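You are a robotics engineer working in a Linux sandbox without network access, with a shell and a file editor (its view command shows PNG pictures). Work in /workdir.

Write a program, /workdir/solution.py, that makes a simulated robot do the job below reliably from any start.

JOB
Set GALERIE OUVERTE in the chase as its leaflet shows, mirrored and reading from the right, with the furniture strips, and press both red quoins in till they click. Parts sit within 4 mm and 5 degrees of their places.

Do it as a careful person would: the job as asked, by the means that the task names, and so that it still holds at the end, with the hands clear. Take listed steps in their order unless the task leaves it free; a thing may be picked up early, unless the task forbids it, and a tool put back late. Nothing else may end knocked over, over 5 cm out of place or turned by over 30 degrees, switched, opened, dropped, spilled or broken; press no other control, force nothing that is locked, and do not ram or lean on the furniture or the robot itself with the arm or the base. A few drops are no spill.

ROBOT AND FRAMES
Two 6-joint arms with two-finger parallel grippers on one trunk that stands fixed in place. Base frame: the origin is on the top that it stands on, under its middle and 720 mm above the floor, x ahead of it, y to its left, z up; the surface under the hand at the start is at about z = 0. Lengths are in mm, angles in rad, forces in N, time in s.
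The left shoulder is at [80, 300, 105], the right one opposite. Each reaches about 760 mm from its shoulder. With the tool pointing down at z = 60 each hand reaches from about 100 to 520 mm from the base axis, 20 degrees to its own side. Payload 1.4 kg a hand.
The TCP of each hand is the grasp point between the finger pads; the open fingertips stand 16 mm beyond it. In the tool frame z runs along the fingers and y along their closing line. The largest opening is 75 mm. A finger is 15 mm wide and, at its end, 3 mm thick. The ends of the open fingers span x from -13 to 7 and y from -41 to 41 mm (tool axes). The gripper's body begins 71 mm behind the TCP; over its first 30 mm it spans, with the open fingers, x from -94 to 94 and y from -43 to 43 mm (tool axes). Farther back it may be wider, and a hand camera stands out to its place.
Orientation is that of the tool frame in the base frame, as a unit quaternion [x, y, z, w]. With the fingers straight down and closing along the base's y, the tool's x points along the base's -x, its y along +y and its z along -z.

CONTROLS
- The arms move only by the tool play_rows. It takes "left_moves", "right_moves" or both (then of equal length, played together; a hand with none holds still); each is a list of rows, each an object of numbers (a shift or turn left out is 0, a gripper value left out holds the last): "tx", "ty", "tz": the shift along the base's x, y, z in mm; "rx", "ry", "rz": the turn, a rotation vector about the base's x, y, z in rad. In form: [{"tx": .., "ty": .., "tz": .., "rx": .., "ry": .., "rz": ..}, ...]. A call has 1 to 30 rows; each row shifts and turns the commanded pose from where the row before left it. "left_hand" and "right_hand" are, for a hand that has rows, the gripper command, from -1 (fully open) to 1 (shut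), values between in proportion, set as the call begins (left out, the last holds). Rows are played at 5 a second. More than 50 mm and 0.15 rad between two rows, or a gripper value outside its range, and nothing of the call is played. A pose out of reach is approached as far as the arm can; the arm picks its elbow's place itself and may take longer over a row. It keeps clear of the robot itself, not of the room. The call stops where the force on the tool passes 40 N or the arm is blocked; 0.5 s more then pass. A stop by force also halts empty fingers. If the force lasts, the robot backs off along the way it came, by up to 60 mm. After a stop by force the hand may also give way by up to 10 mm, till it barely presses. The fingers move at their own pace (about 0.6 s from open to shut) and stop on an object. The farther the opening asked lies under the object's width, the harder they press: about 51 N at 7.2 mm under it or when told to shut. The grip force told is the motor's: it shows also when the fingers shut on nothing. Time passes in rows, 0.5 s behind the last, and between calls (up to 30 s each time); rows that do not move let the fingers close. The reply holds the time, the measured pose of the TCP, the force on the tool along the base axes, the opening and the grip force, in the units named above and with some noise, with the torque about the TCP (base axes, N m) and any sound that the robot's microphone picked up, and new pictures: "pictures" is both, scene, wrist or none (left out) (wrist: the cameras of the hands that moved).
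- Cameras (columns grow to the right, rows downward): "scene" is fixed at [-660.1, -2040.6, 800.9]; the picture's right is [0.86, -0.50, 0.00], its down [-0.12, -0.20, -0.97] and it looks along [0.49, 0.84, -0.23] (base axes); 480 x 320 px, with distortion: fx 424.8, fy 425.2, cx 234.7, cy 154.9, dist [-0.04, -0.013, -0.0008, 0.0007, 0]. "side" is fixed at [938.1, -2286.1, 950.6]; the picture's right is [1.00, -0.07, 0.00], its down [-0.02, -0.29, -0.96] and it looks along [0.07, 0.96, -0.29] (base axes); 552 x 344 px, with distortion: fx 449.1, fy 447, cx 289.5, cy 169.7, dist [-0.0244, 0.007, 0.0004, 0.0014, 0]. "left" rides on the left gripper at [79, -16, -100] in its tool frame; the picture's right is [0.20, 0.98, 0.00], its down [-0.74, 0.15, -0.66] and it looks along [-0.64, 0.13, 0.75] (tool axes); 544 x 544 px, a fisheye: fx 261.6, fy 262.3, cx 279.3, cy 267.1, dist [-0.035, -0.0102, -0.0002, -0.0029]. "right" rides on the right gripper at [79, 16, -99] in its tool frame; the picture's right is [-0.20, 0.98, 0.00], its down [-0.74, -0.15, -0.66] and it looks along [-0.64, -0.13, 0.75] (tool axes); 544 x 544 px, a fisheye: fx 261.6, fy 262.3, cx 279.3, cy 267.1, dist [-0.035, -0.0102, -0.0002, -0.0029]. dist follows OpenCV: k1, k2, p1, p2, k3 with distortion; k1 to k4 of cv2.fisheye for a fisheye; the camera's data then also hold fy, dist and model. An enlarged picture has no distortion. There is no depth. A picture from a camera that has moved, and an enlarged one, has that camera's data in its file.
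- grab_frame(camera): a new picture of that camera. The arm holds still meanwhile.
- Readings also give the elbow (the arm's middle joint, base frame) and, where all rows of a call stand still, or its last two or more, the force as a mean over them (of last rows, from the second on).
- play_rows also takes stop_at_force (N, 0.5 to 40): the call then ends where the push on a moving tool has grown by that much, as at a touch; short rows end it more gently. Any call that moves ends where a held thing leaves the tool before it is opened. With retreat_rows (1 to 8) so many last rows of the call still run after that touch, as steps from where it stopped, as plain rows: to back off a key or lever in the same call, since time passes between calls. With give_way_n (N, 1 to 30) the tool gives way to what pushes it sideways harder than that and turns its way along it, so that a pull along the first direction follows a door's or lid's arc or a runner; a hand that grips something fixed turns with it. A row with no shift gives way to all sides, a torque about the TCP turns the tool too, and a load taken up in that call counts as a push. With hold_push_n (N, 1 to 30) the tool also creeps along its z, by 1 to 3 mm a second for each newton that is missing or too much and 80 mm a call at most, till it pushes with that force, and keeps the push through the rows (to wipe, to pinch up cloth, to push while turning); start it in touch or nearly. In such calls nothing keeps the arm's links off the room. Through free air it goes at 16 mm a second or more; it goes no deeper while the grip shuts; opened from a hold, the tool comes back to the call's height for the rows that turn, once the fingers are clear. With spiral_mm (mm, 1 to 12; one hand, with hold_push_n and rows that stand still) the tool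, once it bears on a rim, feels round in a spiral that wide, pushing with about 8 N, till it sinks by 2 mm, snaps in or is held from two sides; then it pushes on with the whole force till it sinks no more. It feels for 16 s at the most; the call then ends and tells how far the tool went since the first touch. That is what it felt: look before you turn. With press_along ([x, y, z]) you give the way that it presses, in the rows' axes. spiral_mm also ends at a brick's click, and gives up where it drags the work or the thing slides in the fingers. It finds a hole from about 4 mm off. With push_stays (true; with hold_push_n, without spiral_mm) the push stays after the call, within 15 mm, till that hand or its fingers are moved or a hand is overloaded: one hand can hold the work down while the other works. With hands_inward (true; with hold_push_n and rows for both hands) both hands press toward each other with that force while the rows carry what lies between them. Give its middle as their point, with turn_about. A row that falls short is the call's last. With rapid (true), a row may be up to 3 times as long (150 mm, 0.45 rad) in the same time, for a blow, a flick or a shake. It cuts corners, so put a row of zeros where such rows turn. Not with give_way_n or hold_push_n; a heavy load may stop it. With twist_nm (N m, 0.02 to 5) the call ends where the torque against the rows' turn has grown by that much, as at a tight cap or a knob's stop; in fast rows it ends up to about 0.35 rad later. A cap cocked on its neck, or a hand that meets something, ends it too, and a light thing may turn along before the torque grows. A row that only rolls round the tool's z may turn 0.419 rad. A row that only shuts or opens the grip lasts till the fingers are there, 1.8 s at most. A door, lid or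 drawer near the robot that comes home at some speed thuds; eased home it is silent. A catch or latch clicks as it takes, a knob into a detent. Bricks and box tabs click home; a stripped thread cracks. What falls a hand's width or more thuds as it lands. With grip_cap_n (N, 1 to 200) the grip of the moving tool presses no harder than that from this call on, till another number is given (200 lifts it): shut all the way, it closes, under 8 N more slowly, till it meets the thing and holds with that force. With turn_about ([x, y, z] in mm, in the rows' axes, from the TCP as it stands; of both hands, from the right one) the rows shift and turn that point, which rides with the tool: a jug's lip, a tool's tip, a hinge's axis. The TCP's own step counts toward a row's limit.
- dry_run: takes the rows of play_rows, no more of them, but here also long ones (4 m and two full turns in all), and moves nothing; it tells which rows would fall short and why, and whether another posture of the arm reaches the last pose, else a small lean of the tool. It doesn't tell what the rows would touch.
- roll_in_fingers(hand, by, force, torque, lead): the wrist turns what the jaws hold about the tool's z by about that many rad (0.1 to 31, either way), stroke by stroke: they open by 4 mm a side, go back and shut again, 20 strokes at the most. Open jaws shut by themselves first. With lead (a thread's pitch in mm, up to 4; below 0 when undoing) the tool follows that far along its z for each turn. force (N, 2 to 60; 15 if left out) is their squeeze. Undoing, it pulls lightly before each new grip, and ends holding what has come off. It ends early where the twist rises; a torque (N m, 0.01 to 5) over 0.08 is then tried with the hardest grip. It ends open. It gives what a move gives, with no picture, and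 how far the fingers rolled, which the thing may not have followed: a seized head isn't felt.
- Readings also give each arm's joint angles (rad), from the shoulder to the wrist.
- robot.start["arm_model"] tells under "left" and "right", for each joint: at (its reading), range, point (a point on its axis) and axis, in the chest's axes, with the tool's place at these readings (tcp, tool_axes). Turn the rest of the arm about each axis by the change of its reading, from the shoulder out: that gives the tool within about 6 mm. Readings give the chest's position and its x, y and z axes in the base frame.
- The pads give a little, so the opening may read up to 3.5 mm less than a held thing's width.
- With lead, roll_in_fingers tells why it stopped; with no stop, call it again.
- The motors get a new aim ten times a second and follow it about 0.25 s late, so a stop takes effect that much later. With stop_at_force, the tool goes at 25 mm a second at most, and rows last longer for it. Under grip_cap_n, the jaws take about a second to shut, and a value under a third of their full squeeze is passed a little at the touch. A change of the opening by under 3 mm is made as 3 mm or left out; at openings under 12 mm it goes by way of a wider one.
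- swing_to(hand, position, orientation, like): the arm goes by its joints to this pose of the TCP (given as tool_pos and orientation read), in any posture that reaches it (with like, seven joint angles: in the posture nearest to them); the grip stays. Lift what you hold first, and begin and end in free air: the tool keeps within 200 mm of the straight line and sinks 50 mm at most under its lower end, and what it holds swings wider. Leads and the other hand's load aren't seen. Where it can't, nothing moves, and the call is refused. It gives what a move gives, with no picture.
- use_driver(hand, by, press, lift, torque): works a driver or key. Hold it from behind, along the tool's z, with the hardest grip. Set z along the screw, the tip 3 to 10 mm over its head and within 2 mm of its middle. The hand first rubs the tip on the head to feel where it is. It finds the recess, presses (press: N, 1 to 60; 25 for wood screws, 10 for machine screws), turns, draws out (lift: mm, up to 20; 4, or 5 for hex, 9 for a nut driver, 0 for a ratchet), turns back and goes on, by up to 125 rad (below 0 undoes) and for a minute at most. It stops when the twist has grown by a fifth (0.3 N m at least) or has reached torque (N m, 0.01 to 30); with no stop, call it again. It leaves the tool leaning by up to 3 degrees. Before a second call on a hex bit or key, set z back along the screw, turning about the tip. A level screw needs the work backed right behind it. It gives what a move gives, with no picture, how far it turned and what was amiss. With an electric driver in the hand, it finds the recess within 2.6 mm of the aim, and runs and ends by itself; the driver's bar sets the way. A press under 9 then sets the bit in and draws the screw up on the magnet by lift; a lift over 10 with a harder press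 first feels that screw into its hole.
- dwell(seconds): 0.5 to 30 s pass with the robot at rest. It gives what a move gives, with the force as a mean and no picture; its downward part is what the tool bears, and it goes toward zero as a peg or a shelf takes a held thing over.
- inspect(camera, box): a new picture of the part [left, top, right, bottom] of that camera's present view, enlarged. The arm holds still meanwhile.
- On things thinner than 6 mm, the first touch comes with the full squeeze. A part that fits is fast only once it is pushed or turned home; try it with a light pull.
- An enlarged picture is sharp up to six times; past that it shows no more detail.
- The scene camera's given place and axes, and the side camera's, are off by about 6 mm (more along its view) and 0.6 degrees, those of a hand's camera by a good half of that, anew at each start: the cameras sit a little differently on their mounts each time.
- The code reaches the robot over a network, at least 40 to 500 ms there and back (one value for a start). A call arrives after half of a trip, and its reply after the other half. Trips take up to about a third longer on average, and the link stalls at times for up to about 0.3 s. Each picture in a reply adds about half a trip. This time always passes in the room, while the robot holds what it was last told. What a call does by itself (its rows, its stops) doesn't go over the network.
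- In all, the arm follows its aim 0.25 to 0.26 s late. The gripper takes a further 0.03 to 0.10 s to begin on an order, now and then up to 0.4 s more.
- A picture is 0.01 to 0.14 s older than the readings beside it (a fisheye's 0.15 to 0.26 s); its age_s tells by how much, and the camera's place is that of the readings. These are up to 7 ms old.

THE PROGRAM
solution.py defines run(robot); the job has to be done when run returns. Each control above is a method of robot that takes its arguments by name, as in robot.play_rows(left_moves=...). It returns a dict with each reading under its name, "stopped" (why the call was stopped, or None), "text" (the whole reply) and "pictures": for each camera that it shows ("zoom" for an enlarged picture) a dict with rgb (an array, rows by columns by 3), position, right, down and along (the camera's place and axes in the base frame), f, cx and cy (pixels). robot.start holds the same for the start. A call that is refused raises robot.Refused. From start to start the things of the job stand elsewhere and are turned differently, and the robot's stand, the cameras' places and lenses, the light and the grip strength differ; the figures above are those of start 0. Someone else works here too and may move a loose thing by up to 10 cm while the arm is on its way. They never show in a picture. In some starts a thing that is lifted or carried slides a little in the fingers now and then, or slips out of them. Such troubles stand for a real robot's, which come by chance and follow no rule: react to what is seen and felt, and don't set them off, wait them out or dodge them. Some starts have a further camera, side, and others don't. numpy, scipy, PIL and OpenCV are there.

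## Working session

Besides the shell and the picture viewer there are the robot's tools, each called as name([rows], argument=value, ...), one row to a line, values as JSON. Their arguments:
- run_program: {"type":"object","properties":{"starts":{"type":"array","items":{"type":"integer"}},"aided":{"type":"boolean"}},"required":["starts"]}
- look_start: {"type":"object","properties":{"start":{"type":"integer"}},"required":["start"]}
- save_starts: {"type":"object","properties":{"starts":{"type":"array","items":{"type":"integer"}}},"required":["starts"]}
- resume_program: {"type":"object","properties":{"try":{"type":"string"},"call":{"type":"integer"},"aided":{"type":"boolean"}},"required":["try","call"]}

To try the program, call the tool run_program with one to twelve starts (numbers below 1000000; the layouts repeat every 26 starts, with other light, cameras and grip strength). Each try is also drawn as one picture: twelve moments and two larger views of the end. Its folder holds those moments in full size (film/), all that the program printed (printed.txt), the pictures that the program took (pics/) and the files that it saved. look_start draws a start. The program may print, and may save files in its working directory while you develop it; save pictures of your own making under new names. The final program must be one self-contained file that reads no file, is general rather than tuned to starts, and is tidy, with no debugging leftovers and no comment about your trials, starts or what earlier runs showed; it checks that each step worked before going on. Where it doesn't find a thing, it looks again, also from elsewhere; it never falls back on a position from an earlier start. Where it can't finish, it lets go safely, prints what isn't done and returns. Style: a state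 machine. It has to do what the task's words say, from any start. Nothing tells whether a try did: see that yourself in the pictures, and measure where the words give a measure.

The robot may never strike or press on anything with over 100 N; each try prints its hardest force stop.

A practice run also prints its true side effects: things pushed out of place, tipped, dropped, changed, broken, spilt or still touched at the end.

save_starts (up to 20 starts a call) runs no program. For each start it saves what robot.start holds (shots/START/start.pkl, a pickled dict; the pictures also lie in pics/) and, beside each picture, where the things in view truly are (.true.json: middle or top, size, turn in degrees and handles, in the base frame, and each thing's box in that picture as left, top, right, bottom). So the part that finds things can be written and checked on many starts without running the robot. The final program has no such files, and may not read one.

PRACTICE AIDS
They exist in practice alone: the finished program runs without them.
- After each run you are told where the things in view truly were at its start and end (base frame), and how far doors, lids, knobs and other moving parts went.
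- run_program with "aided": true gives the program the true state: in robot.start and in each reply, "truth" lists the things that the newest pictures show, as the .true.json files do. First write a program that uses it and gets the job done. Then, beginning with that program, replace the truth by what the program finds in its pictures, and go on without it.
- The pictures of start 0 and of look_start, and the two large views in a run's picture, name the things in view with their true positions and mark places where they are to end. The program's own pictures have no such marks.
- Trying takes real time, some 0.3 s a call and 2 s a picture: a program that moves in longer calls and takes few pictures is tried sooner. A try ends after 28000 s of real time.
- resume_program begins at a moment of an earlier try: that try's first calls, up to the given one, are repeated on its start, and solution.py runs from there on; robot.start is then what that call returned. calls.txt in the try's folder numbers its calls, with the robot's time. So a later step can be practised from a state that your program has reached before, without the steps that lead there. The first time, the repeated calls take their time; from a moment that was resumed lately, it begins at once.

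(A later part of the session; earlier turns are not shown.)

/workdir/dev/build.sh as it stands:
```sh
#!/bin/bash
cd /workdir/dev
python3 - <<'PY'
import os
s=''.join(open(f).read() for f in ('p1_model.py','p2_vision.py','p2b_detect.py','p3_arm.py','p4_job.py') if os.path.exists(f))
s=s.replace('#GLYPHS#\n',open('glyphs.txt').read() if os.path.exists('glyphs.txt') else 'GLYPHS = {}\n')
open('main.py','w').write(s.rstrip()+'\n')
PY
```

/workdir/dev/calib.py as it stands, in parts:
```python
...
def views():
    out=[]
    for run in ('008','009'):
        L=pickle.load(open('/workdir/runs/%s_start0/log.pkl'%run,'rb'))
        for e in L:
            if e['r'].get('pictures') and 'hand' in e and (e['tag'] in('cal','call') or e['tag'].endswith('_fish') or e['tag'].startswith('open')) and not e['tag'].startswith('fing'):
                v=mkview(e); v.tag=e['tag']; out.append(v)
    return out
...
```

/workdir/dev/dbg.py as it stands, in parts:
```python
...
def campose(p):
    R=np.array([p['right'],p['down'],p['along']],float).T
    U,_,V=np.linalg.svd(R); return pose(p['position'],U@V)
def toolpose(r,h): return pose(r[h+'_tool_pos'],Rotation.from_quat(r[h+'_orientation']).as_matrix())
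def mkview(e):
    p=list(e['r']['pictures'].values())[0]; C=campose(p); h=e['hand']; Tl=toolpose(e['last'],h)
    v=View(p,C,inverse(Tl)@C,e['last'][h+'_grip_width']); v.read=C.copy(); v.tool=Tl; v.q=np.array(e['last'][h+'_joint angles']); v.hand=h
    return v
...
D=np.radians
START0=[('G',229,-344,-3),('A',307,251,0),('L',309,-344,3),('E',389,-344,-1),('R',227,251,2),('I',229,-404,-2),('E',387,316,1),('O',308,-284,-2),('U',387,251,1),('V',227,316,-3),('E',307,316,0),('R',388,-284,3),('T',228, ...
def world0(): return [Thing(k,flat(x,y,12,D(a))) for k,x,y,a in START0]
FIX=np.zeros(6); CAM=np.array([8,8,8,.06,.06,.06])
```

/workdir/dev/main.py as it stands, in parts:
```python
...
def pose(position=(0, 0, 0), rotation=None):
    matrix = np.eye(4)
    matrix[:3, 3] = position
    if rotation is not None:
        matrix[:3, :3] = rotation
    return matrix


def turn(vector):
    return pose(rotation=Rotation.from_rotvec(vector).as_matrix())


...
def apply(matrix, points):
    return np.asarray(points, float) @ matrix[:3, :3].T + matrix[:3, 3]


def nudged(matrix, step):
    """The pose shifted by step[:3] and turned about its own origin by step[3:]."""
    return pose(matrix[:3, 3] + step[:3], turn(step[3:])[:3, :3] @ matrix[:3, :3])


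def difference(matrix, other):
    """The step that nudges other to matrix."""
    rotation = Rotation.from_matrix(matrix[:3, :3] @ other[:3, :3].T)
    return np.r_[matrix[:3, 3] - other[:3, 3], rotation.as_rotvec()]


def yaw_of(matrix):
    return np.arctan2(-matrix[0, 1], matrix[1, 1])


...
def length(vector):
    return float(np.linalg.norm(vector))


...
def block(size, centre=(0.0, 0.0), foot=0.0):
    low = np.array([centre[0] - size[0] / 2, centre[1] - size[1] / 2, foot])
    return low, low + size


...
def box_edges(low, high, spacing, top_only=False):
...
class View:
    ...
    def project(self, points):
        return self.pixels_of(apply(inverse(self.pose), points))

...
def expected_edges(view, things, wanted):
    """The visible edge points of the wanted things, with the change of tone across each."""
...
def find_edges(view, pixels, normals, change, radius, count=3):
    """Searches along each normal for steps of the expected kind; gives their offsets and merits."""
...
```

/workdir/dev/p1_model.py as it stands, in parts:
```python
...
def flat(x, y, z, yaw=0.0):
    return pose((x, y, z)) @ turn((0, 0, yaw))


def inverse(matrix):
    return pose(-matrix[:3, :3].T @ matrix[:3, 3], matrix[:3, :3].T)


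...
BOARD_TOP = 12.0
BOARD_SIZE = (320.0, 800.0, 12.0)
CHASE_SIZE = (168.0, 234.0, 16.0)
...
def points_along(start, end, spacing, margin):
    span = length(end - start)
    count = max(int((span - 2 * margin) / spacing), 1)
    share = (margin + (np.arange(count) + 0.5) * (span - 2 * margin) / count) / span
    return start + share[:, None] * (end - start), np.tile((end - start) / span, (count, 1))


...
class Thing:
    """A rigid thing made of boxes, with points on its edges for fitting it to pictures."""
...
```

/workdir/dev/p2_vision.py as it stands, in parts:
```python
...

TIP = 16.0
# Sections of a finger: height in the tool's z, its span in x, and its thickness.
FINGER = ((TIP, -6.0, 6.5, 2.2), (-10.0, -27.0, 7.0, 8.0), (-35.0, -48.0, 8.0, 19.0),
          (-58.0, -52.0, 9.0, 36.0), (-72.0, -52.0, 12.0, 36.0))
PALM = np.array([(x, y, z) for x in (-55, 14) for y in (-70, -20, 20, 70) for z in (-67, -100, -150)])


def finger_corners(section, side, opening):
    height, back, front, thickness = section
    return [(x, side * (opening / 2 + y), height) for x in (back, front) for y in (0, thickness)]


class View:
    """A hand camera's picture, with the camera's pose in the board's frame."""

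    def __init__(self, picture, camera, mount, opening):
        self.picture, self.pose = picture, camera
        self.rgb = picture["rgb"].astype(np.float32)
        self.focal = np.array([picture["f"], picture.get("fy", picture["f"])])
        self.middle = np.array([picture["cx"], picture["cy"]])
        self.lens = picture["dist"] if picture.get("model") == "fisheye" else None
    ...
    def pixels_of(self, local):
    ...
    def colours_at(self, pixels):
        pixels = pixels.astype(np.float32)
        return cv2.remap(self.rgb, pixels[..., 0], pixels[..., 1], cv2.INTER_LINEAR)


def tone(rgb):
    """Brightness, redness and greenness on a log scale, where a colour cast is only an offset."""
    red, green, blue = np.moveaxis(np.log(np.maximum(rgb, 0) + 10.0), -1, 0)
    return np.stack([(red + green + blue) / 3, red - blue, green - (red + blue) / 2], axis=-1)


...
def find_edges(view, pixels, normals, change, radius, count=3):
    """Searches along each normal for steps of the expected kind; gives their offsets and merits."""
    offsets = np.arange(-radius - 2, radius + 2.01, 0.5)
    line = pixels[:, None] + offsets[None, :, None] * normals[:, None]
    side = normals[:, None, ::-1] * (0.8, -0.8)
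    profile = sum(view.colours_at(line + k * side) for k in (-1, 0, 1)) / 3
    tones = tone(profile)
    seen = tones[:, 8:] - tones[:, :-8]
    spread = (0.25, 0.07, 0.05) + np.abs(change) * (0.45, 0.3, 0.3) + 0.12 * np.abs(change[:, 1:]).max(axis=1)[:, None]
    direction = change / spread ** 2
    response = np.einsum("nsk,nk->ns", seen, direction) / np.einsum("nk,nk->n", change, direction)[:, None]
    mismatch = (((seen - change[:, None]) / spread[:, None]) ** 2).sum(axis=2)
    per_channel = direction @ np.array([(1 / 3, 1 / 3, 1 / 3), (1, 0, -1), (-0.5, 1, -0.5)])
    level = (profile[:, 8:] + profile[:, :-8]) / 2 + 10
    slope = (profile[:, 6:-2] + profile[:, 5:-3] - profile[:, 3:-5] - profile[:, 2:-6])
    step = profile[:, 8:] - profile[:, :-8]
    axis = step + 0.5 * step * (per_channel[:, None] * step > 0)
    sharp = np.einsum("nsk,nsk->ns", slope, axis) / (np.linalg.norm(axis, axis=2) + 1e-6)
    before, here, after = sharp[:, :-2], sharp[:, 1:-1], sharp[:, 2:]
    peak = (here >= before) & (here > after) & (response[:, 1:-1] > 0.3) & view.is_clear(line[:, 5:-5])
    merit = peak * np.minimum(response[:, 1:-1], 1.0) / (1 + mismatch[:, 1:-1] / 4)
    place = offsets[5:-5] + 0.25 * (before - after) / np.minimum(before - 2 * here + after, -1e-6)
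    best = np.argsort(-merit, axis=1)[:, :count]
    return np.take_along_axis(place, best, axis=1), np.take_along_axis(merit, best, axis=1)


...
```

```bash
cd /workdir/dev; cat > /tmp/j1.py <<'E'
import sys; sys.path.insert(0,'/workdir/dev')
from dbg import *
d=pickle.load(open('/workdir/shots/0/start.pkl','rb'))
def fk(h,q):
    m=d['arm_model'][h]; T=pose(d['chest position']); ax=[];pt=[]
    for i in (0,1,3,4,5,6):
        a=np.array(m['axis'][i]);p=np.array(m['point'][i]); ax.append(T[:3,:3]@a); pt.append(apply(T,p))
        T=T@pose(p)@turn(a/length(a)*(q[i]-m['at'][i]))@pose(-p)
    T=T@pose(m['tcp'],np.array(m['tool_axes']).T)
    J=np.array([np.r_[np.cross(a,T[:3,3]-p),a] for a,p in zip(ax,pt)]).T
    return T,J
for run in ('008','009'):
    L=pickle.load(open('/workdir/runs/%s_start0/log.pkl'%run,'rb')); prev={}
    for e in L:
        if 'right_tool_pos' not in e['r']: continue
        for h in('right','left'):
            q=np.array(e['r'][h+'_joint angles']); T,J=fk(h,q); c=e['cmd'][h]
            aim=pose(c[0],Rotation.from_quat(c[1]).as_matrix()); rd=toolpose(e['r'],h)
            if h in prev and not np.allclose(prev[h][1],aim):
                df=difference(rd,aim); dq=(q-prev[h][0])[[0,1,3,4,5,6]]
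                print(h[0],e['tag'][:6].ljust(6),' dq',' '.join('%5d'%x for x in dq*1000),' res',' '.join('%4d'%x for x in np.linalg.solve(J,df)*1000),' xyz',' '.join('%5.1f'%x for x in df[:3]),' fk',' '.join('%5.1f'%x for x in difference(rd,T)[:3]))
            prev[h]=(q,aim)
E
python3 /tmp/j1.py
```

```text
r go      dq   698  -144   310  -209     0  -869  res    0   -2   -6    6   -2    2  xyz  -0.2   0.3   2.2  fk   0.3   0.1  -0.0
r step0   dq    -3     6     0     0     0    -2  res   -1   -1   -1    4   -1    4  xyz  -0.7  -0.7   0.8  fk   0.2   0.0   0.4
r step0   dq     0     0     0     0     0     0  res    0   -4    2    3   -1    3  xyz  -1.7  -0.6   0.8  fk   0.2   0.1   0.4
r step0   dq    -2     3    -2     0     0    -3  res   -1   -1    2    4   -3    1  xyz  -1.4  -0.8   0.1  fk   0.4  -0.0  -0.0
r step0   dq     0     0     0     0     0     0  res    0   -5    6    3   -3    3  xyz  -2.5  -0.8   0.2  fk   0.3  -0.0   0.1
r step0   dq    -2     4    -7     0     0    -2  res    1   -5    3    1   -1    3  xyz  -1.7  -0.2   0.8  fk   0.3  -0.0   0.4
r step0   dq     0     3    -4     2     0    -2  res    3   -6    5    0   -2    6  xyz  -2.3   0.1   0.7  fk   0.2  -0.1   0.2
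r step0   dq    -3     5   -10     0     0    -2  res    1   -1   -4    4   -2    4  xyz  -0.7   0.9   1.5  fk   0.2  -0.1   0.4
r step0   dq    -2     0     0     0     0    -3  res    1   -6    2    0   -2    4  xyz  -1.2   0.4   1.4  fk   0.1  -0.0   0.3
r step0   dq     0     0     0     0     0     0  res    0   -3   -1    1   -2    2  xyz  -0.2   0.4   1.4  fk   0.1  -0.0   0.3
r step0   dq     2    -1     5    -2     0     0  res    0    0   -1    1   -1    0  xyz  -0.1   0.0   0.3  fk   0.3  -0.5   0.0
r step0   dq     1     0     6     0     0     2  res    0    2    1    2   -1    0  xyz  -1.0  -0.4  -1.0  fk   0.0   0.0   0.3
r step0   dq     0     0     0     0     0     0  res   -1    4   -1    2   -1   -1  xyz   0.0  -0.5  -1.1  fk   0.0  -0.1   0.2
r step0   dq    -1     0     3    -1     0     1  res   -4    8   -3    1   -3   -2  xyz   1.0  -0.6  -1.8  fk   0.3   0.5   0.2
r step0   dq     3     0     0     0     0     2  res   -3    9   -6    3   -3   -3  xyz   1.0   0.1  -1.5  fk  -0.0   0.3   0.5
r step0   dq     0    -4     6    -2     0    -2  res   -5    9   -4    3   -3   -5  xyz   1.2  -1.0  -1.9  fk   0.1   0.1   0.4
r step0   dq     2    -5     4     0     0     2  res   -6    7   -2    1   -3   -6  xyz   1.3  -1.3  -1.7  fk   0.4  -0.1  -0.0
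r step0   dq     3    -4     3     0     0     4  res   -4    6   -3    3   -3   -4  xyz   0.7  -0.8  -1.2  fk   0.1   0.0  -0.1
r step0   dq     2    -1     4     0     0     1  res   -4    7   -4    4   -3   -2  xyz   0.5  -1.0  -1.4  fk   0.1  -0.0   0.3
r step0   dq     2     0     0     0     0     2  res   -4   10   -7    5   -3   -1  xyz   1.0  -0.5  -1.4  fk   0.1  -0.1   0.3
r step0   dq     0    -4     4    -2     0     2  res   -4   11   -8    4   -1   -2  xyz   1.5  -0.6  -1.6  fk   0.3   0.4   0.0
r step0   dq     0    -5     9    -2     0     0  res   -8    6   -2    4   -3   -5  xyz   1.2  -2.1  -1.5  fk   0.2  -0.1   0.7
r step0   dq     3     0     0     0     0     3  res   -7    9   -6    5   -3   -4  xyz   1.4  -1.3  -1.4  fk   0.2   0.1   0.8
r step0   dq     0     0     0     0     0     0  res   -5    6   -2    3   -3   -2  xyz   0.5  -1.3  -1.5  fk   0.3   0.1   0.7
r step0   dq     0     0    -2     0     0     0  res   -3    4    0    3   -3   -1  xyz  -0.4  -1.3  -1.5  fk   0.0  -0.3   0.2
r step0   dq     0     0     0     0     0     0  res   -1    2    3    2   -3    0  xyz  -1.3  -1.1  -1.5  fk   0.1  -0.1   0.2
r step0   dq    -1     0     0     0     0     0  res    0    0    7    1   -3    2  xyz  -2.2  -1.2  -1.6  fk   0.1   0.1   0.1
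r step0   dq     0     2    -7     0     0     0  res    1   -3    6    0   -1    3  xyz  -1.8  -0.2  -0.4  fk   0.1  -0.1   0.4
r step0   dq    -4     0     0     0     0    -3  res    0   -5    7    0   -3    2  xyz  -2.0  -0.8  -0.2  fk  -0.0   0.4   0.6
r step1   dq     0     5   -10     2     0     0  res   -2   -2    2    0   -1    0  xyz  -0.4  -0.8   0.3  fk  -0.0  -0.0   0.3
r step1   dq     4     0    -2     0     0     2  res   -2   -5    2    0   -4    0  xyz  -0.3  -0.4   0.9  fk   0.5  -0.0   0.5
r step1   dq     0     3    -2    -2     0     0  res   -2   -4    4   -2   -2    0  xyz  -0.2  -0.8   0.0  fk  -0.1  -0.1   0.1
r step1   dq     0     0     0     0     0     0  res   -4   -6    7   -3   -2   -1  xyz  -0.2  -1.8   0.1  fk  -0.1  -0.1   0.2
r step1   dq     3     4    -2     0     0     3  res   -4   -4    7   -3   -3   -2  xyz  -0.3  -1.6  -0.6  fk  -0.1  -0.1   0.1
r step1   dq     0     3    -7     2     0     0  res   -6   -3    3   -2   -2   -3  xyz   0.8  -1.6   0.0  fk   0.0  -0.0   0.0
r step1   dq     4     0     0     0     0     4  res   -4   -5    7   -4   -2   -1  xyz   0.1  -1.6  -0.4  fk   0.3  -0.1  -0.4
r step1   dq     3     6    -6     2     0     3  res   -3   -5    5   -4   -2   -1  xyz   0.3  -1.0   0.1  fk   0.2  -0.1   0.3
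r step1   dq    -2     0     0     0     0    -2  res   -2   -2    2   -3   -2    0  xyz   0.5  -0.2   0.1  fk  -0.1   0.2   0.3
r step1   dq     0    -2     0     0     0     0  res   -1    0    0   -3   -4    1  xyz   0.3   0.6  -0.1  fk  -0.1   0.1  -0.2
r step1   dq    -1     0     0     0     0     0  res    0    2   -4    0   -2    3  xyz   0.4   1.2   0.0  fk  -0.2   0.0  -0.1
r step1   dq     0     0     6     0     0     0  res    0    3   -1    0   -3    3  xyz  -0.4   0.9  -1.0  fk   0.2  -0.2   0.2
r step1   dq    -2    -2     3     0     0    -1  res    1    5   -2    0   -3    3  xyz  -0.5   1.0  -1.4  fk   0.3  -0.1  -0.2
r step1   dq    -2    -3     6     0     0    -2  res    2    5    1    1   -1    5  xyz  -1.6   0.4  -1.9  fk   0.1   0.0  -0.0
r step1   dq    -3     0     0     0     0    -4  res    0    5    0    1   -3    3  xyz  -0.8   0.4  -1.7  fk   0.1  -0.2   0.2
r step1   dq    -2    -2     4    -2     0    -1  res    0    6   -1    1   -3    3  xyz  -0.6   0.7  -1.8  fk   0.3   0.0   0.4
r step1   dq    -4    -2     0     0     0    -4  res    0    7   -4    3   -3    2  xyz  -0.1   0.5  -1.3  fk  -0.1  -0.1   0.3
r step1   dq    -1    -5     5     0     0    -2  res    1    4   -1    1   -1    4  xyz  -0.5   0.6  -1.0  fk   0.2   0.1   0.2
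r step1   dq     0     0     0     0     0     0  res    3    6   -5    2   -1    6  xyz  -0.7   1.7  -0.9  fk  -0.0   0.2   0.3
r step1   dq    -4    -5     6     0     0    -5  res    1    5   -2    4   -1    4  xyz  -1.2   0.3  -1.1  fk  -0.1  -0.0   0.1
r step1   dq     0     0     0     0     0     2  res    4    7   -5    5   -1    7  xyz  -1.3   1.3  -1.1  fk  -0.1  -0.0   0.1
r step1   dq    -3    -2     3     0     2    -5  res    0    8   -5    5   -3    3  xyz  -0.6   0.7  -1.3  fk   0.2  -0.1  -0.1
r step1   dq     0     0     0     0     0     0  res    0    6   -1    4   -3    1  xyz  -0.7  -0.2  -1.4  fk   0.1   0.0  -0.2
r step1   dq     0     0     0     0     0     0  res   -3    3    1    3   -3    0  xyz  -0.7  -1.2  -1.4  fk   0.1   0.0  -0.2
r step1   dq     1     0     0     0    -2     0  res   -2    1    3    3   -3   -3  xyz  -1.0  -1.5  -1.3  fk   0.2   0.2  -0.1
r step1   dq     4     0     0     0     0     3  res   -2    0    5    3   -3   -2  xyz  -1.6  -1.7  -1.1  fk   0.4  -0.1   0.1
r step1   dq     2     2    -3     0     0     2  res   -3   -3    6    2   -3   -3  xyz  -1.5  -1.9  -0.6  fk   0.4  -0.3   0.6
r step1   dq     0     0    -4     0     0     0  res   -3   -5    8    0   -1   -3  xyz  -0.9  -2.1  -0.2  fk   0.2  -0.2   0.1
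r step2   dq     0     0    -4     2     0     0  res   -4   -3    4   -1   -1   -4  xyz   0.1  -1.5  -0.1  fk   0.5  -0.1   0.0
r step2   dq     0     0     0     0     0     0  res   -4   -3    8   -4   -1   -4  xyz  -0.1  -1.6  -0.9  fk   0.3  -0.2   0.2
r step2   dq    -4     0    -9     3     0     0  res   -6   -2    2   -3   -2   -4  xyz   1.4  -1.4   0.1  fk  -0.2  -0.0   0.1
r step2   dq     4     0     0     6     0     0  res   -4   -2    5   -4   -2   -3  xyz   0.5  -1.2  -0.5  fk   0.6  -0.1   0.1
r step2   dq     1     1   -11     4     0     3  res   -2    0   -1   -1   -2    0  xyz   0.8   0.3   0.4  fk  -0.1   0.0  -0.2
r step2   dq     0     0     0     2     0     0  res   -2   -1    2   -3   -2    0  xyz   0.3  -0.2  -0.5  fk  -0.2  -0.2  -0.2
r step2   dq     0     0    -2     6     0     0  res   -2    1    0    0   -3    0  xyz   0.2   0.0  -0.4  fk   0.4   0.6   0.0
r step2   dq    -1     0    -2     0     0     0  res   -3    0    3   -5   -2   -2  xyz   0.7  -0.5  -0.9  fk   0.3   0.1   0.1
r step2   dq     1     0     0    -2     0     0  res   -2    0    0   -3   -2    0  xyz   0.7   0.2   0.0  fk   0.1   0.2   0.0
r step2   dq    -3     0     2     0     0    -1  res   -4    0    0    1   -1   -1  xyz   0.6  -1.0   0.2  fk  -0.2   0.1  -0.3
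r step2   dq     3     0     2    -2     0     1  res   -2    0   -2    3   -1    0  xyz   0.2  -0.4   0.7  fk   0.2   0.1  -0.1
r step2   dq     0     0     2    -2     0     0  res   -2    0   -4    5   -1    0  xyz   0.2  -0.4   1.2  fk   0.3   0.1  -0.1
r step2   dq     0     0     5    -6     0     0  res   -2   -1   -1    3   -1   -1  xyz   0.0  -0.7   0.9  fk  -0.2  -0.4  -0.1
r step2   dq     0     2     0     0     0     0  res   -2    0   -5    6   -1    0  xyz   0.1  -0.4   1.7  fk  -0.1  -0.1   0.3
r step2   dq     0    -2     6    -4     0     0  res   -2   -2   -1    3   -1    0  xyz  -0.2  -0.8   1.1  fk   0.1  -0.1  -0.2
r step2   dq     0     0     0     0     0     0  res   -2   -3   -3    7   -1   -1  xyz  -0.2  -0.9   2.0  fk   0.1  -0.2  -0.3
r step2   dq     0     0     5    -7     0     0  res   -2   -1   -5    7   -3   -1  xyz  -0.1  -0.4   1.7  fk  -0.1   0.1  -0.3
r step2   dq     0     2     2    -2     0     0  res   -1   -2   -5    5   -2    0  xyz   0.1  -0.1   2.0  fk  -0.0   0.3   0.2
r step2   dq     2     2     2    -4     0     0  res   -1    0   -4    5   -1    0  xyz  -0.1  -0.1   1.4  fk   0.0  -0.4  -0.0
r step2   dq    -2     0     4    -5     0     0  res   -1    0   -6    5   -2    0  xyz   0.4   0.1   1.7  fk   0.1   0.3   0.3
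r step2   dq     0     0     2    -2     0     0  res   -2   -1   -7    7   -2    0  xyz   0.5   0.0   2.2  fk   0.2   0.2   0.3
r step2   dq     2     0     5    -4     0     0  res    0    0   -8    6   -2    0  xyz   0.3   0.5   2.0  fk   0.5   0.3   0.4
r step2   dq     0     0     0     2     0     0  res   -1    0   -5    4   -3   -1  xyz   0.0   0.3   1.0  fk   0.6   0.4   0.3
r step2   dq     0    -2     0    -2     0     0  res   -1    0    0   -1   -2    0  xyz   0.2   0.2   0.1  fk   0.4  -0.0  -0.1
r step2   dq    -2     2     0     2     0     0  res   -1    0    4   -3   -1    0  xyz  -0.1  -0.5  -1.0  fk   0.1   0.1   0.3
r step2   dq     0     0    -4     2     0     0  res   -3    0    4   -3   -3   -2  xyz   0.1  -0.7  -1.0  fk   0.0  -0.3   0.3
r step2   dq     0     0    -5     7     0     2  res   -1    0    3   -2   -1    0  xyz  -0.1  -0.4  -0.7  fk   0.2   0.2   0.3
r step2   dq    -1    -2    -6     4     0     0  res   -3    0    0    0   -2    1  xyz   0.8  -0.5   0.1  fk   0.2  -0.2  -0.2
r go      dq  -162    46  -207   166     2  1396  res    4    7    2   -5    0   -1  xyz  -0.1   1.5  -3.0  fk  -0.1  -0.2   0.2
r go      dq  -136  -221   395  -170     4  -129  res    2    3    3    0    1    4  xyz  -1.1   0.3  -1.8  fk  -0.2   0.1   0.6
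r go      dq   333   293  -389    83    -6   331  res   -3   -1    2   -6   -3   -5  xyz   1.4  -0.1  -0.3  fk   0.2   0.2   0.5
r go      dq  -241    24    73   -95     4  -238  res    0  -10    7    0    0    2  xyz  -1.3  -0.4   2.0  fk  -0.1   0.2   0.1
r go      dq   178  -153   234   -68    -2  -603  res    0    5    4    0    0    5  xyz  -1.3  -0.8  -2.4  fk  -0.2   0.1   0.1
r go      dq  -166  -108   131   -30     4  -960  res    0    9   -5    0    1   -2  xyz   1.4   0.5  -1.5  fk  -0.4  -0.0  -0.4
r go      dq   179   150  -199    38    -2   181  res  -15   -9   14  -10   -2  -18  xyz   2.5  -4.6  -0.7  fk   0.1   0.0  -0.2
r go      dq   160   229  -337   108    -4   159  res    0   -8   13  -13   -3   -2  xyz  -0.3   0.5  -0.6  fk   0.0   0.2   0.3
r go      dq   129  -161   250   -74     0   129  res   -3   -1    9   -1   -5   -9  xyz  -0.7  -2.2  -1.8  fk  -0.3   0.3   0.4
r go      dq  -132  -238   311   -72     0  -133  res    5    1    6    0   -2    3  xyz  -2.9   0.0  -1.6  fk   0.1   0.2   0.0
r go      dq  -203  -206   212    -9     4  -202  res    7   -2    0    9   -1    4  xyz  -2.8   0.4   0.8  fk   0.1   0.2  -0.2
r go      dq  -217  -124    36    78     3  -217  res    2    3   -1   -5    3    0  xyz   1.7   0.7  -0.3  fk  -0.2  -0.2  -0.2
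r go      dq  -246    38  -114    74     6  -245  res   -4   -2    1   -2    7   -7  xyz   0.7  -2.3   0.3  fk  -0.4   0.0  -0.3
r go      dq   586   331  -508   177   -11   585  res    0  -11   14   -9   -2   -2  xyz  -1.2  -0.7  -0.4  fk   0.1   0.5  -0.2
r go      dq  -103  -148   157  -205   152  1444  res    0   11   -8    4   -9   -9  xyz   0.3   1.5  -1.0  fk   0.0  -0.0  -0.1
r go      dq   339   461  -356    91  -147 -1198  res   -1   -4    4   -3    2    3  xyz   0.6  -0.9   0.7  fk  -0.3  -0.2   0.2
r go      dq    46   154  -246    88     2    37  res   -3  -16   26  -16    5   -4  xyz   1.5  -2.5   0.1  fk  -0.2  -0.1   0.3
r go      dq  -234  -120   170   -35    -3  1335  res    0    6    3   -4    2   -5  xyz   0.2  -0.3  -3.3  fk  -0.2   0.1   0.5
l go      dq   173  -576   841  -456  -758 -1319  res    0    3    1   -8    5   10  xyz   1.1   0.4  -1.5  fk   0.0   0.2   0.2
r go      dq   145    36   -62    26    -2 -1415  res   -2   13  -10    4    0    2  xyz   1.4   0.2  -2.7  fk  -0.3   0.3  -0.4
r go      dq  -222  -545   817  -309     8  -218  res    7   10   -3    0    3   13  xyz   1.3   1.4  -1.0  fk   0.0   0.1   0.2
r go      dq  -221    70   -65    -2     4  -222  res   10    1    3    0    8   16  xyz  -0.4   1.8  -1.0  fk  -0.1  -0.2   0.1
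r go      dq   460   -94    93    -4    -9   457  res    0   11    1  -12   -1    0  xyz   2.3   0.2  -2.8  fk   0.1   0.2   0.1
r go      dq    -1   293  -306    10     0    -1  res    3    1    8  -13   -1    5  xyz   0.8   1.5  -2.6  fk  -0.0  -0.1   0.2
r go      dq  -187    15   -33    16     4  -184  res    5   -4    0   -2    3    9  xyz   0.8   1.2   0.9  fk   0.1   0.2   0.0
r go      dq  -181    57   -69    10     3  -181  res    0   -4    2   -4    6    3  xyz   0.2  -1.0   0.5  fk  -0.1   0.5   0.1
r go      dq   358   231  -323    88    -7   354  res   -3   -3    1   -6   -1   -3  xyz   1.2  -0.9   0.5  fk  -0.3   0.1  -0.1
r go      dq   -35   168  -262    99     2   -31  res    0   -1   -1   -2    0    4  xyz   1.1   0.6   0.8  fk   0.0   0.5   0.2
r go      dq   316   -97    94    10    -6   312  res   -2    5    6   -7   -7   -2  xyz   0.3   0.2  -3.5  fk   0.1   0.2  -0.1
r go      dq   243   -14    16     1     6 -1323  res   -4    7   -1    2    0   -1  xyz   0.5  -1.7  -2.2  fk  -0.3   0.0  -0.2
l go      dq    92    42    62  -121     2    89  res    0   -8    7    0   -5   -3  xyz  -1.9  -0.8   1.2  fk  -0.6   0.2   0.3
l go      dq    24  -300   412   -98    -2    23  res    0    1    0    9   -7   -4  xyz  -2.6  -0.7   0.2  fk   0.1   0.4   0.2
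l go      dq  -222  -295   313   -12     2  -219  res   12   12   -4   10   -2   10  xyz  -1.1  -3.4  -0.7  fk   0.2   0.2   0.3
l go      dq   286   797 -1043   218    -2   284  res   -2   -6    9  -11   -6   -6  xyz   0.9   0.2   0.2  fk  -0.3   0.1   0.5
l go      dq   295   -20   -43    70    -5   293  res    3   12  -20    7  -10    0  xyz   0.7  -4.0   0.3  fk  -0.4   0.0   0.5
l go      dq    81  -266   298   -19     0    84  res   -1   16  -11    8  -12   -5  xyz  -0.2  -1.7  -1.9  fk  -0.7  -0.1  -0.2
l go      dq   138   -74   100   -30     7  -641  res   -2    7   -4    1   -3    3  xyz   0.5  -0.5  -1.3  fk  -0.1  -0.1  -0.0
l go      dq   205     9    93  -106     0  -581  res   -3    5  -14   11   -2    0  xyz   1.1  -0.3   1.9  fk   0.0   0.1   0.2
l go      dq  -163    10   120  -122     2  1400  res    8   12   -9    7   -1    2  xyz  -1.8  -2.4  -1.4  fk  -0.2  -0.2   0.3
l go      dq  -394  -230    50   171     5  -387  res   11   13   -5   -5    3   13  xyz   1.6  -3.9  -2.5  fk  -0.2   0.3   0.1
l go      dq  -351   -71     3    72     6  -350  res    0    2   11  -10    7    2  xyz  -0.1   1.1  -3.4  fk   0.0  -0.2   0.2
l go      dq   265  -124   310  -181    -9 -1305  res    3   10   -4    3   -1    9  xyz  -0.4  -1.2  -1.2  fk  -0.4   0.0  -0.1
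l go      dq   276   109  -234   109    -4   271  res    0    9  -13    0   -2    0  xyz   2.6  -2.4   0.6  fk   0.3  -0.1   0.4
r go      dq   270    22   -38    10    -2  1835  res   -3    8   -3    0    0   -7  xyz   1.4  -0.7  -2.3  fk  -0.3   0.3  -0.4
l go      dq  -229  -173   242  -308  -648  -145  res    2    9   -4    1    5   -1  xyz   0.9  -0.1  -1.7  fk   0.0  -0.1   0.5
r go      dq   145    29   -47    16     0 -1402  res   -5    6    0   -2    0   11  xyz   1.4  -0.7  -2.4  fk   0.1   0.1  -0.4
r go      dq  -143   -28    45   -12     0  1418  res    1    4    1    1    1    5  xyz  -0.7  -0.0  -2.0  fk  -0.3  -0.4   0.2
l go      dq  -132   197  -341   382   648  1351  res    7   -4    9  -11   -2    1  xyz   0.1  -2.4  -1.5  fk  -0.2   0.4  -0.3
r go      dq   -48  -320   536  -209     1 -1615  res    1    6    0    4    4   10  xyz  -1.3  -1.1  -1.8  fk   0.2   0.0   0.4
```

```bash
cd /workdir/dev; python3 - <<'E'
s=open('p2_vision.py').read()
a=s.index('TIP = 16.0'); b=s.index('class View:')
s=s[:a]+'''TIP = 16.0
# Sections of a finger: height in the tool's z, its span in x, and its thickness in front.
FINGER = ((TIP, -5.9, 6.2, 2.6), (-10.0, -26.2, 6.2, 7.2), (-35.0, -43.0, 7.5, 20.0),
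          (-56.0, -52.0, 9.0, 33.0), (-72.0, -52.0, 12.0, 33.0))
PALM = np.array([(x, y, z) for x in (-55, 14) for y in (-70, -20, 20, 70) for z in (-69, -100, -150)])


def finger_corners(section, side, opening):
    height, back, front, thickness = section
    return [(x, side * (opening / 2 + y), height)
            for x, y in ((back, 0), (front, 0), (front, thickness), (back, 2.6))]


def camera_pose(picture):
    axes = np.array([picture["right"], picture["down"], picture["along"]]).T
    return pose(picture["position"], Rotation.from_matrix(axes).as_matrix())


'''+s[b:]
s=s.replace('''    level = (profile[:, 8:] + profile[:, :-8]) / 2 + 10
''','')
s=s.replace('''def tone(rgb):''','''def mount_by_fingers(view, mount, opening):
    """The camera's pose on the tool, shifted until the fingers' outline lies on their picture."""
    lines = []
    for side in (-1, 1):
        tip, middle, root = (np.array(finger_corners(section, side, opening)) for section in FINGER[:3])
        outline = [root[0], middle[0], tip[0], tip[1], tip[2], middle[2]][::side]
        spacings = (4.0, 2.5, 2.0, 0.25, 1.5)[::side]
        lines += [points_along(a, b, spacing, 0.4) for a, b, spacing in zip(outline, outline[1:], spacings)]
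    points, tangents = (np.vstack(column) for column in zip(*lines))
    local = apply(inverse(mount), points)
    along = view.pixels_of(local + 0.3 * tangents @ mount[:3, :3]) - view.pixels_of(local)
    normals = along[:, ::-1] * (1, -1) / np.linalg.norm(along, axis=1)[:, None]
    shift = np.zeros(3)
    for span, step, width in ((10.0, 1.0, 1.5), (1.2, 0.2, 0.8)):
        steps = np.arange(-span, span + 0.01, step)
        shifts = shift + np.stack(np.meshgrid(steps, steps, 1.5 * steps), axis=-1).reshape(-1, 3)
        pixels = view.pixels_of((local + shifts[:, None]).reshape(-1, 3)).reshape(len(shifts), -1, 2)
        outside, inside = (view.colours_at(pixels + k * width * normals).max(axis=2) for k in (1, -1))
        shift = shifts[np.minimum(outside - inside, 70).sum(axis=1).argmax()]
    return mount @ pose(-shift)


def tone(rgb):''')
open('p2_vision.py','w').write(s)
s=open('p1_model.py').read()
s=s.replace('BOARD_SIZE = (320.0, 800.0, 12.0)','BOARD_SIZE = (318.0, 798.0, 12.0)')
open('p1_model.py','w').write(s)
s=open('dbg.py').read()
s=s.replace("('chase',288,-114,0)]","('chase',288,-114,0),('quoin',459,-284,0),('quoin',459,-374,0)]")
s=s.replace("for k,x,y,a in START0]","for k,x,y,a in START0]+[Thing('board',flat(347.3,-43.3,0))]")
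s=s.replace("v=View(p,C,inverse(Tl)@C,e['last'][h+'_grip_width'])","m=inverse(Tl)@C; mi=inverse(m); mi[:3,3]={'right':(-1.52,-4.8,129.5),'left':(-3.5,-4.95,124.7)}[h]; v=View(p,C,inverse(mi),e['last'][h+'_grip_width']); v.mount=inverse(mi)")
open('dbg.py','w').write(s)
E
./build.sh; cat > /tmp/f5.py <<'E'
import sys,time; sys.path.insert(0,'/workdir/dev')
from calib import *
V=views()
for v in V[::3]:
    m=inverse(v.tool)@v.read; t=time.time()
    print(v.tag,v.hand,inverse(mount_by_fingers(v,m,75 if not v.tag.startswith('open') else 37.5*(1-float(v.tag[4:]))))[:3,3],'%.2f'%(time.time()-t))
for s in range(28):
    d=pickle.load(open('/workdir/shots/%d/start.pkl'%s,'rb'))
    o=[]
    for h in('left','right'):
        p=d['pictures'][h];C=campose(p);mount=inverse(toolpose(d,h))@C
        o.append(mount_by_fingers(View(p,C,mount,75),mount,75)[:3,3]-mount[:3,3])
    print(s,*o)
E
python3 /tmp/f5.py
```

```text
cal right [ -1.49  -5.35 129.71] 0.21
cal right [ -1.37  -5.39 130.39] 0.17
cal right [ -1.49  -5.47 130.26] 0.16
cal right [ -1.45  -5.65 130.05] 0.15
cal right [ -1.41  -5.85 131.4 ] 0.15
cal right [ -1.35  -5.64 131.14] 0.15
glyphI_fish right [ -1.5   -5.58 130.49] 0.15
glyphL_fish right [ -1.54  -5.33 130.06] 0.15
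quoin_fish right [ -1.34  -5.52 130.3 ] 0.15
strip_fish right [ -1.43  -5.53 130.1 ] 0.15
glyphV_fish left [ -3.42  -5.81 125.56] 0.15
call left [ -3.56  -5.75 125.65] 0.15
call left [ -3.49  -5.75 125.78] 0.16
call left [ -3.58  -5.69 125.39] 0.16
open0 right [ -1.54  -5.92 132.05] 0.15
open-1 right [ -1.48  -5.43 129.93] 0.15
0 [-2.24  3.12  1.12] [ 1.72  1.38 -2.26]
1 [-2.15  1.26 -2.46] [ 4.91 -2.46 -2.21]
2 [ 1.9   0.83 -0.12] [-1.82 -0.17  2.4 ]
3 [-2.91  0.6   2.19] [-2.48  2.14  5.03]
4 [3.51 0.91 0.83] [-1.79 -3.43  7.41]
5 [-0.57  2.77 -1.77] [-0.67  1.9   7.32]
6 [ 5.16 -4.13 -4.02] [-0.43 -1.52  1.75]
7 [ 3.31  1.56 -1.83] [-2.48 -1.33  5.21]
8 [-2.95  3.47  4.43] [ 6.06 -5.07 -2.9 ]
9 [ 2.42  0.93 -1.28] [3.44 1.12 0.75]
10 [-5.52 -2.72  7.71] [-0.98 -1.84  6.4 ]
11 [-0.22 -0.77 -0.85] [1.7  3.83 0.54]
12 [ 0.67  0.48 -3.09] [-2.31 -1.91 -1.52]
13 [ 4.22 -2.31 -3.15] [0.82 4.05 3.  ]
14 [-0.3   1.08 -1.24] [-2.   -3.89 -0.8 ]
15 [ 4.24 -3.74  2.28] [ 2.21 -4.65  2.25]
16 [-1.37 -1.35  3.05] [4.63 0.34 2.02]
17 [ 2.13  3.64 -0.03] [ 2.96 -2.65  1.25]
18 [1.84 0.03 0.37] [ 1.16 -0.98  4.4 ]
19 [-1.03 -1.43  2.95] [ 0.39 -4.83  4.64]
20 [-0.32 -0.75  3.84] [-2.59 -7.07 -1.84]
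21 [0.58 5.19 1.18] [3.73 2.61 0.07]
22 [ 0.27 -0.46  1.11] [ 3.48  1.54 -1.53]
23 [2.46 3.17 1.93] [ 1.01  1.23 -0.51]
24 [-4.76  2.    1.55] [1.32 1.5  0.6 ]
25 [-2.8   4.47  3.58] [-6.93  2.65  2.91]
26 [-4.2  -0.35  0.06] [ 5.64  0.34 -4.28]
27 [ 1.8   0.24 -2.88] [-1.47  1.13  2.92]
```

```bash
cd /workdir/dev; cat > /tmp/c2.py <<'E'
import sys,time; sys.path.insert(0,'/workdir/dev')
from calib import *
from collections import defaultdict
V=[v for v in views() if not v.tag.startswith('open')]
for v,p in zip(V,pickle.load(open('/workdir/dev/calposes.pkl','rb'))): v.pose=p
W=world0()
for it in range(3):
    acc=defaultdict(list)
    for v in V:
        base=[t.pose for t in W]
        sp={t:FIX for t in W}; sp[v]=CAM*.3
        if it==0:
            sp={t:np.array([1,1,0,0,0,.01])*(4 if t.kind=='quoin' else 1) for t in W}; sp[v]=CAM*.3
        fit(v,W,sp,radii=(6,3,2))
        for t,b in zip(W,base): t.pose=b
        sp={t:np.array([1,1,0,0,0,.02])*3 for t in W}; sp[v]=FIX
        q=fit(v,W,sp,radii=(6,3,2) if it==0 else (3,2))
        for t,b in zip(W,base):
            if q[t][0]>15 and q[t][1]>.5: acc[t].append(difference(t.pose,b))
            t.pose=b
    for t in W:
        if t.kind!='chase' and acc[t]: t.pose=nudged(t.pose,np.median(acc[t],0))
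for t in W: print(t.kind,t.pose[:3,3],'%.1f'%np.degrees(yaw_of(t.pose)),len(acc[t]),np.std(acc[t],0)[[0,1,5]]*[1,1,57])
pickle.dump(([v.pose for v in V],[t.pose for t in W]),open('/workdir/dev/calposes2.pkl','wb'))
# per edge residuals in mm along the two axes across the edge
res=defaultdict(list)
for v in V:
    o,P,px,n,ch,w=expected_edges(v,W,W); pl,me=find_edges(v,px,n,ch,3,1)
    pull=np.stack([((v.project(P+.1*a)-px)*n).sum(1)*10 for a in np.eye(3)],1)
    for k,p,g,m,pu in zip(o,P,pl[:,0],me[:,0],pull):
        t=W[k]
        if m<.2: continue
        l=apply(inverse(t.pose),p); i=np.abs(t.points[:,:2]-l[:2]).sum(1)+.01*np.abs(t.points[:,2]-l[2]); i=i.argmin(); ax=np.abs(t.tangents[i]).argmax()
        if t.is_letter:
            if i>=t.relief_from: continue
            l[1]=np.sign(l[1])
        key=('letter' if t.is_letter else t.kind,ax,)+tuple(round(l[j],1) for j in range(3) if j!=ax)
        res[key].append(np.r_[[pu[j] for j in range(3) if j!=ax],g])
for k in sorted(res):
    a=np.array(res[k])
    if len(a)<60 or k[1]==2: continue
    wt=np.ones(len(a))
    for _ in range(5):
        x=np.linalg.solve((a[:,:2].T*wt)@a[:,:2]+np.eye(2)*3,(a[:,:2].T*wt)@a[:,2]); r=a[:,2]-a[:,:2]@x; wt=1/(1+(r/.5)**2)
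    print(k,len(a),x,'%.2f'%np.median(np.abs(r)), np.sqrt(np.diag(np.linalg.inv(a[:,:2].T@a[:,:2]/len(a)+1e-6*np.eye(2)))))
E
time python3 /tmp/c2.py
```

```text
G [ 228.54 -344.25   12.  ] -2.9 12 [0.13 0.06 0.14]
A [307.26 251.15  12.  ] 0.2 13 [0.14 0.09 0.29]
L [ 308.48 -344.26   12.  ] 2.9 17 [0.12 0.11 0.35]
E [ 388.57 -344.07   12.  ] -0.6 17 [0.2  0.2  0.25]
R [227.25 250.98  12.  ] 2.0 9 [0.21 0.27 0.2 ]
I [ 228.64 -404.16   12.  ] -1.9 10 [0.19 0.36 0.19]
E [387.37 316.57  12.  ] 1.2 12 [0.19 0.16 0.33]
O [ 308.45 -284.07   12.  ] -2.0 21 [0.13 0.36 0.3 ]
U [387.51 251.31  12.  ] 1.1 13 [0.2  0.26 0.24]
V [227.11 316.19  12.  ] -3.0 8 [0.42 0.59 0.28]
E [307.05 316.3   12.  ] 0.2 11 [0.16 0.12 0.32]
R [ 388.56 -284.     12.  ] 3.1 19 [0.15 0.3  0.41]
T [ 228.33 -284.2    12.  ] -0.9 14 [0.21 0.25 0.3 ]
E [ 308.57 -404.08   12.  ] 1.9 17 [0.28 0.33 0.32]
long strip [422.89  96.4   12.  ] 0.1 27 [0.17 0.52 0.13]
long strip [ 423.26 -133.67   12.  ] 0.1 35 [0.18 0.37 0.15]
short strip [472.76 216.32  12.  ] 0.1 15 [0.21 0.38 0.21]
chase [ 288. -114.   12.] -0.0 21 [0.19 0.21 0.06]
quoin [ 459.77 -283.9    12.  ] -0.1 15 [0.32 0.81 0.27]
quoin [ 459.72 -374.42   12.  ] 0.0 14 [0.39 0.71 0.2 ]
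board [347.85 -43.37   0.  ] 0.1 40 [0.25 0.4  0.06]
('board', np.int64(0), np.float64(-399.0), np.float64(12.0)) 654 [-0.81 -0.75] 0.11 [2.35 3.26]
('board', np.int64(0), np.float64(399.0), np.float64(-0.0)) 63 [ 0.27 -0.01] 0.09 [ 23.6  970.91]
('board', np.int64(0), np.float64(399.0), np.float64(12.0)) 428 [ 0.11 -0.53] 0.11 [2.27 3.68]
('board', np.int64(1), np.float64(-159.0), np.float64(0.0)) 179 [-0.84 -0.32] 0.58 [ 2.81 28.79]
('board', np.int64(1), np.float64(-159.0), np.float64(12.0)) 1204 [-0.11 -0.31] 0.12 [1.89 5.46]
('board', np.int64(1), np.float64(159.0), np.float64(12.0)) 2182 [ 0.25 -0.22] 0.10 [6.88 6.03]
('chase', np.int64(0), np.float64(-117.0), np.float64(16.0)) 620 [ 0.61 -0.12] 0.48 [1.95 3.45]
('chase', np.int64(0), np.float64(-102.0), np.float64(16.0)) 498 [-0.12 -0.21] 0.08 [1.36 2.63]
('chase', np.int64(0), np.float64(102.0), np.float64(16.0)) 610 [ 0.1  -0.18] 0.11 [1.81 2.95]
('chase', np.int64(0), np.float64(117.0), np.float64(16.0)) 737 [ 0.03 -0.13] 0.17 [1.8  2.89]
('chase', np.int64(1), np.float64(-84.0), np.float64(0.0)) 81 [1.3  0.25] 1.10 [ 1.93 15.83]
('chase', np.int64(1), np.float64(-84.0), np.float64(16.0)) 1016 [-0.58 -0.96] 0.36 [1.31 3.79]
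('chase', np.int64(1), np.float64(-75.0), np.float64(16.0)) 501 [0.06 0.81] 0.14 [0.95 3.07]
('chase', np.int64(1), np.float64(-71.0), np.float64(16.0)) 505 [0.07 0.35] 0.26 [0.9  3.01]
('chase', np.int64(1), np.float64(-69.0), np.float64(16.0)) 371 [-0.12 -0.11] 0.12 [1.15 3.56]
('chase', np.int64(1), np.float64(69.0), np.float64(16.0)) 1744 [ 0.56 -0.4 ] 0.12 [2.18 3.55]
('chase', np.int64(1), np.float64(84.0), np.float64(0.0)) 92 [ 0.09 -0.01] 0.13 [ 66.36 997.22]
('chase', np.int64(1), np.float64(84.0), np.float64(16.0)) 2033 [ 0.06 -0.45] 0.15 [2.32 3.47]
('letter', np.int64(0), np.float64(-1.0), np.float64(0.0)) 787 [-0.06  0.09] 0.14 [1.58 3.37]
('letter', np.int64(0), np.float64(-1.0), np.float64(20.0)) 601 [-0.03  0.09] 0.22 [0.93 2.24]
('letter', np.int64(0), np.float64(1.0), np.float64(0.0)) 1001 [-0.06  0.06] 0.22 [1.64 3.04]
('letter', np.int64(0), np.float64(1.0), np.float64(20.0)) 733 [0.06 0.18] 0.22 [1.01 1.98]
('letter', np.int64(1), np.float64(-21.0), np.float64(0.0)) 906 [-0.21  0.32] 0.16 [1.68 3.8 ]
('letter', np.int64(1), np.float64(-21.0), np.float64(20.0)) 212 [ 0.03 -0.21] 0.27 [0.93 2.48]
('letter', np.int64(1), np.float64(21.0), np.float64(0.0)) 158 [ 0.15 -0.04] 0.53 [1.57 7.78]
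('letter', np.int64(1), np.float64(21.0), np.float64(20.0)) 135 [-0.02 -0.3 ] 0.44 [0.89 2.59]
('long strip', np.int64(0), np.float64(-93.0), np.float64(0.0)) 166 [-0.13  0.46] 0.14 [2.19 3.91]
('long strip', np.int64(0), np.float64(-93.0), np.float64(16.0)) 231 [-0.   -0.25] 0.18 [1.18 1.99]
('long strip', np.int64(0), np.float64(93.0), np.float64(0.0)) 77 [-0.23  0.21] 0.14 [1.69 3.39]
('long strip', np.int64(0), np.float64(93.0), np.float64(16.0)) 205 [-0.09 -0.01] 0.21 [1.36 2.1 ]
('long strip', np.int64(1), np.float64(-8.5), np.float64(0.0)) 3819 [-0.15  0.47] 0.09 [2.91 3.92]
('long strip', np.int64(1), np.float64(-8.5), np.float64(16.0)) 3282 [ 0.19 -0.39] 0.09 [2.71 3.47]
('long strip', np.int64(1), np.float64(8.5), np.float64(16.0)) 3343 [-0.31 -0.47] 0.10 [3.17 3.73]
('quoin', np.int64(0), np.float64(-25.0), np.float64(22.0)) 81 [ 0.61 -1.64] 0.45 [1.34 2.87]
('quoin', np.int64(0), np.float64(25.0), np.float64(0.0)) 124 [0.02 0.44] 0.24 [2.27 3.85]
('quoin', np.int64(0), np.float64(25.0), np.float64(22.0)) 113 [ 0.12 -1.58] 0.84 [1.08 2.27]
('quoin', np.int64(1), np.float64(-9.0), np.float64(0.0)) 687 [-0.64  0.44] 0.12 [3.48 3.98]
('quoin', np.int64(1), np.float64(-9.0), np.float64(22.0)) 374 [0.67 0.38] 0.56 [6.72 5.75]
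('quoin', np.int64(1), np.float64(9.0), np.float64(22.0)) 61 [-1.78 -2.11] 0.32 [9.02 8.33]
('short strip', np.int64(0), np.float64(-59.5), np.float64(0.0)) 70 [0.06 0.26] 0.10 [2.18 3.38]
('short strip', np.int64(0), np.float64(-59.5), np.float64(16.0)) 67 [-0.14 -0.06] 0.12 [1.31 2.38]
('short strip', np.int64(0), np.float64(59.5), np.float64(16.0)) 62 [ 0.05 -0.23] 0.09 [1.58 2.87]
('short strip', np.int64(1), np.float64(-8.5), np.float64(0.0)) 645 [-0.02  0.42] 0.09 [4.88 5.56]
('short strip', np.int64(1), np.float64(-8.5), np.float64(16.0)) 589 [ 0.02 -0.18] 0.08 [4.79 5.06]
('short strip', np.int64(1), np.float64(8.5), np.float64(16.0)) 455 [-0.7   0.01] 0.11 [6.04 6.  ]
real	0m19.815s
user	0m36.770s
sys	0m0.224s
```

```bash
cd /workdir/dev; cat > /tmp/c3.py <<'E'
import sys,time; sys.path.insert(0,'/workdir/dev')
from calib import *
V=[v for v in views() if not v.tag.startswith('open')]
vp,tp=pickle.load(open('/workdir/dev/calposes2.pkl','rb'))
for v,p in zip(V,vp): v.pose=p
def world():
    W=world0()
    for t,p in zip(W,tp): t.pose=p
    return W
def score(W,ts,vs,sel=None):
    a=b=0
    for v in vs:
        o,P,px,n,ch,w=expected_edges(v,W,ts)
        if sel is not None: k=sel(P); o,P,px,n,ch,w=(x[k] for x in (o,P,px,n,ch,w))
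        if len(o)==0: continue
        pl,me=find_edges(v,px,n,ch,3); a+=(w*((me>.15)/(1+(pl/.5)**2)).max(1)).sum(); b+=w.sum()
    return a/max(b,1e-6),b
W=world(); Q=[t for t in W if t.kind=='quoin']; vs=[v for v in V if score(W,Q,[v])[1]>30]; print(len(vs))
for wd in (17,18,19):
  for h in (16,18,19,20,21,22):
    M.BAR_SIZE['quoin']=(wd,50.,h); W=world(); Q=[t for t in W if t.kind=='quoin']; a=[]
    for v in vs:
        sp={t:np.array([2,2,0,0,0,.02]) for t in Q}; sp[v]=FIX; fit(v,W,sp,radii=(4,2)); a.append(score(W,Q,[v])[0])
    print(wd,h,'%.3f'%np.mean(a),Q[0].pose[:3,3])
for fl in (1,2,3,4,5,6):
    M.FLOOR=fl; W=world(); c=[t for t in W if t.kind=='chase'][0]
    e=box_edges(*block((*HOLLOW,fl)),2.5,top_only=True); c.points=np.vstack([p for p,_ in e]); c.tangents=np.vstack([p for _,p in e]); c.relief_from=len(c.points)
    print('floor',fl,score(W,[c],V))
E
time python3 /tmp/c3.py
```

```text
19
17 16 0.540 [ 459.45 -284.07   12.  ]
17 18 0.771 [ 458.27 -283.45   12.  ]
17 19 0.723 [ 458.18 -283.26   12.  ]
17 20 0.625 [ 457.92 -283.01   12.  ]
17 21 0.568 [ 457.44 -282.71   12.  ]
17 22 0.573 [ 456.88 -282.4    12.  ]
18 16 0.640 [ 459.4  -284.12   12.  ]
18 18 0.870 [ 458.59 -283.58   12.  ]
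18 19 0.734 [ 458.17 -283.32   12.  ]
18 20 0.656 [ 457.73 -283.05   12.  ]
18 21 0.583 [ 457.29 -282.78   12.  ]
18 22 0.564 [ 456.86 -282.5    12.  ]
19 16 0.654 [ 459.47 -284.19   12.  ]
19 18 0.785 [ 458.85 -283.64   12.  ]
19 19 0.652 [ 458.42 -283.38   12.  ]
19 20 0.562 [ 457.98 -283.11   12.  ]
19 21 0.528 [ 457.52 -282.84   12.  ]
19 22 0.537 [ 459.12 -283.96   12.  ]
floor 1 (np.float64(0.3403362445757953), np.float64(3227.2561492171853))
floor 2 (np.float64(0.4650802759765486), np.float64(3220.796477408158))
floor 3 (np.float64(0.5601252159592066), np.float64(3155.3333839550946))
floor 4 (np.float64(0.40338374689991324), np.float64(3093.6035338801516))
floor 5 (np.float64(0.20818603366248306), np.float64(3042.9657676362012))
floor 6 (np.float64(0.10080955700264228), np.float64(3020.6897751851284))
real	0m5.254s
user	0m5.296s
sys	0m0.132s
```

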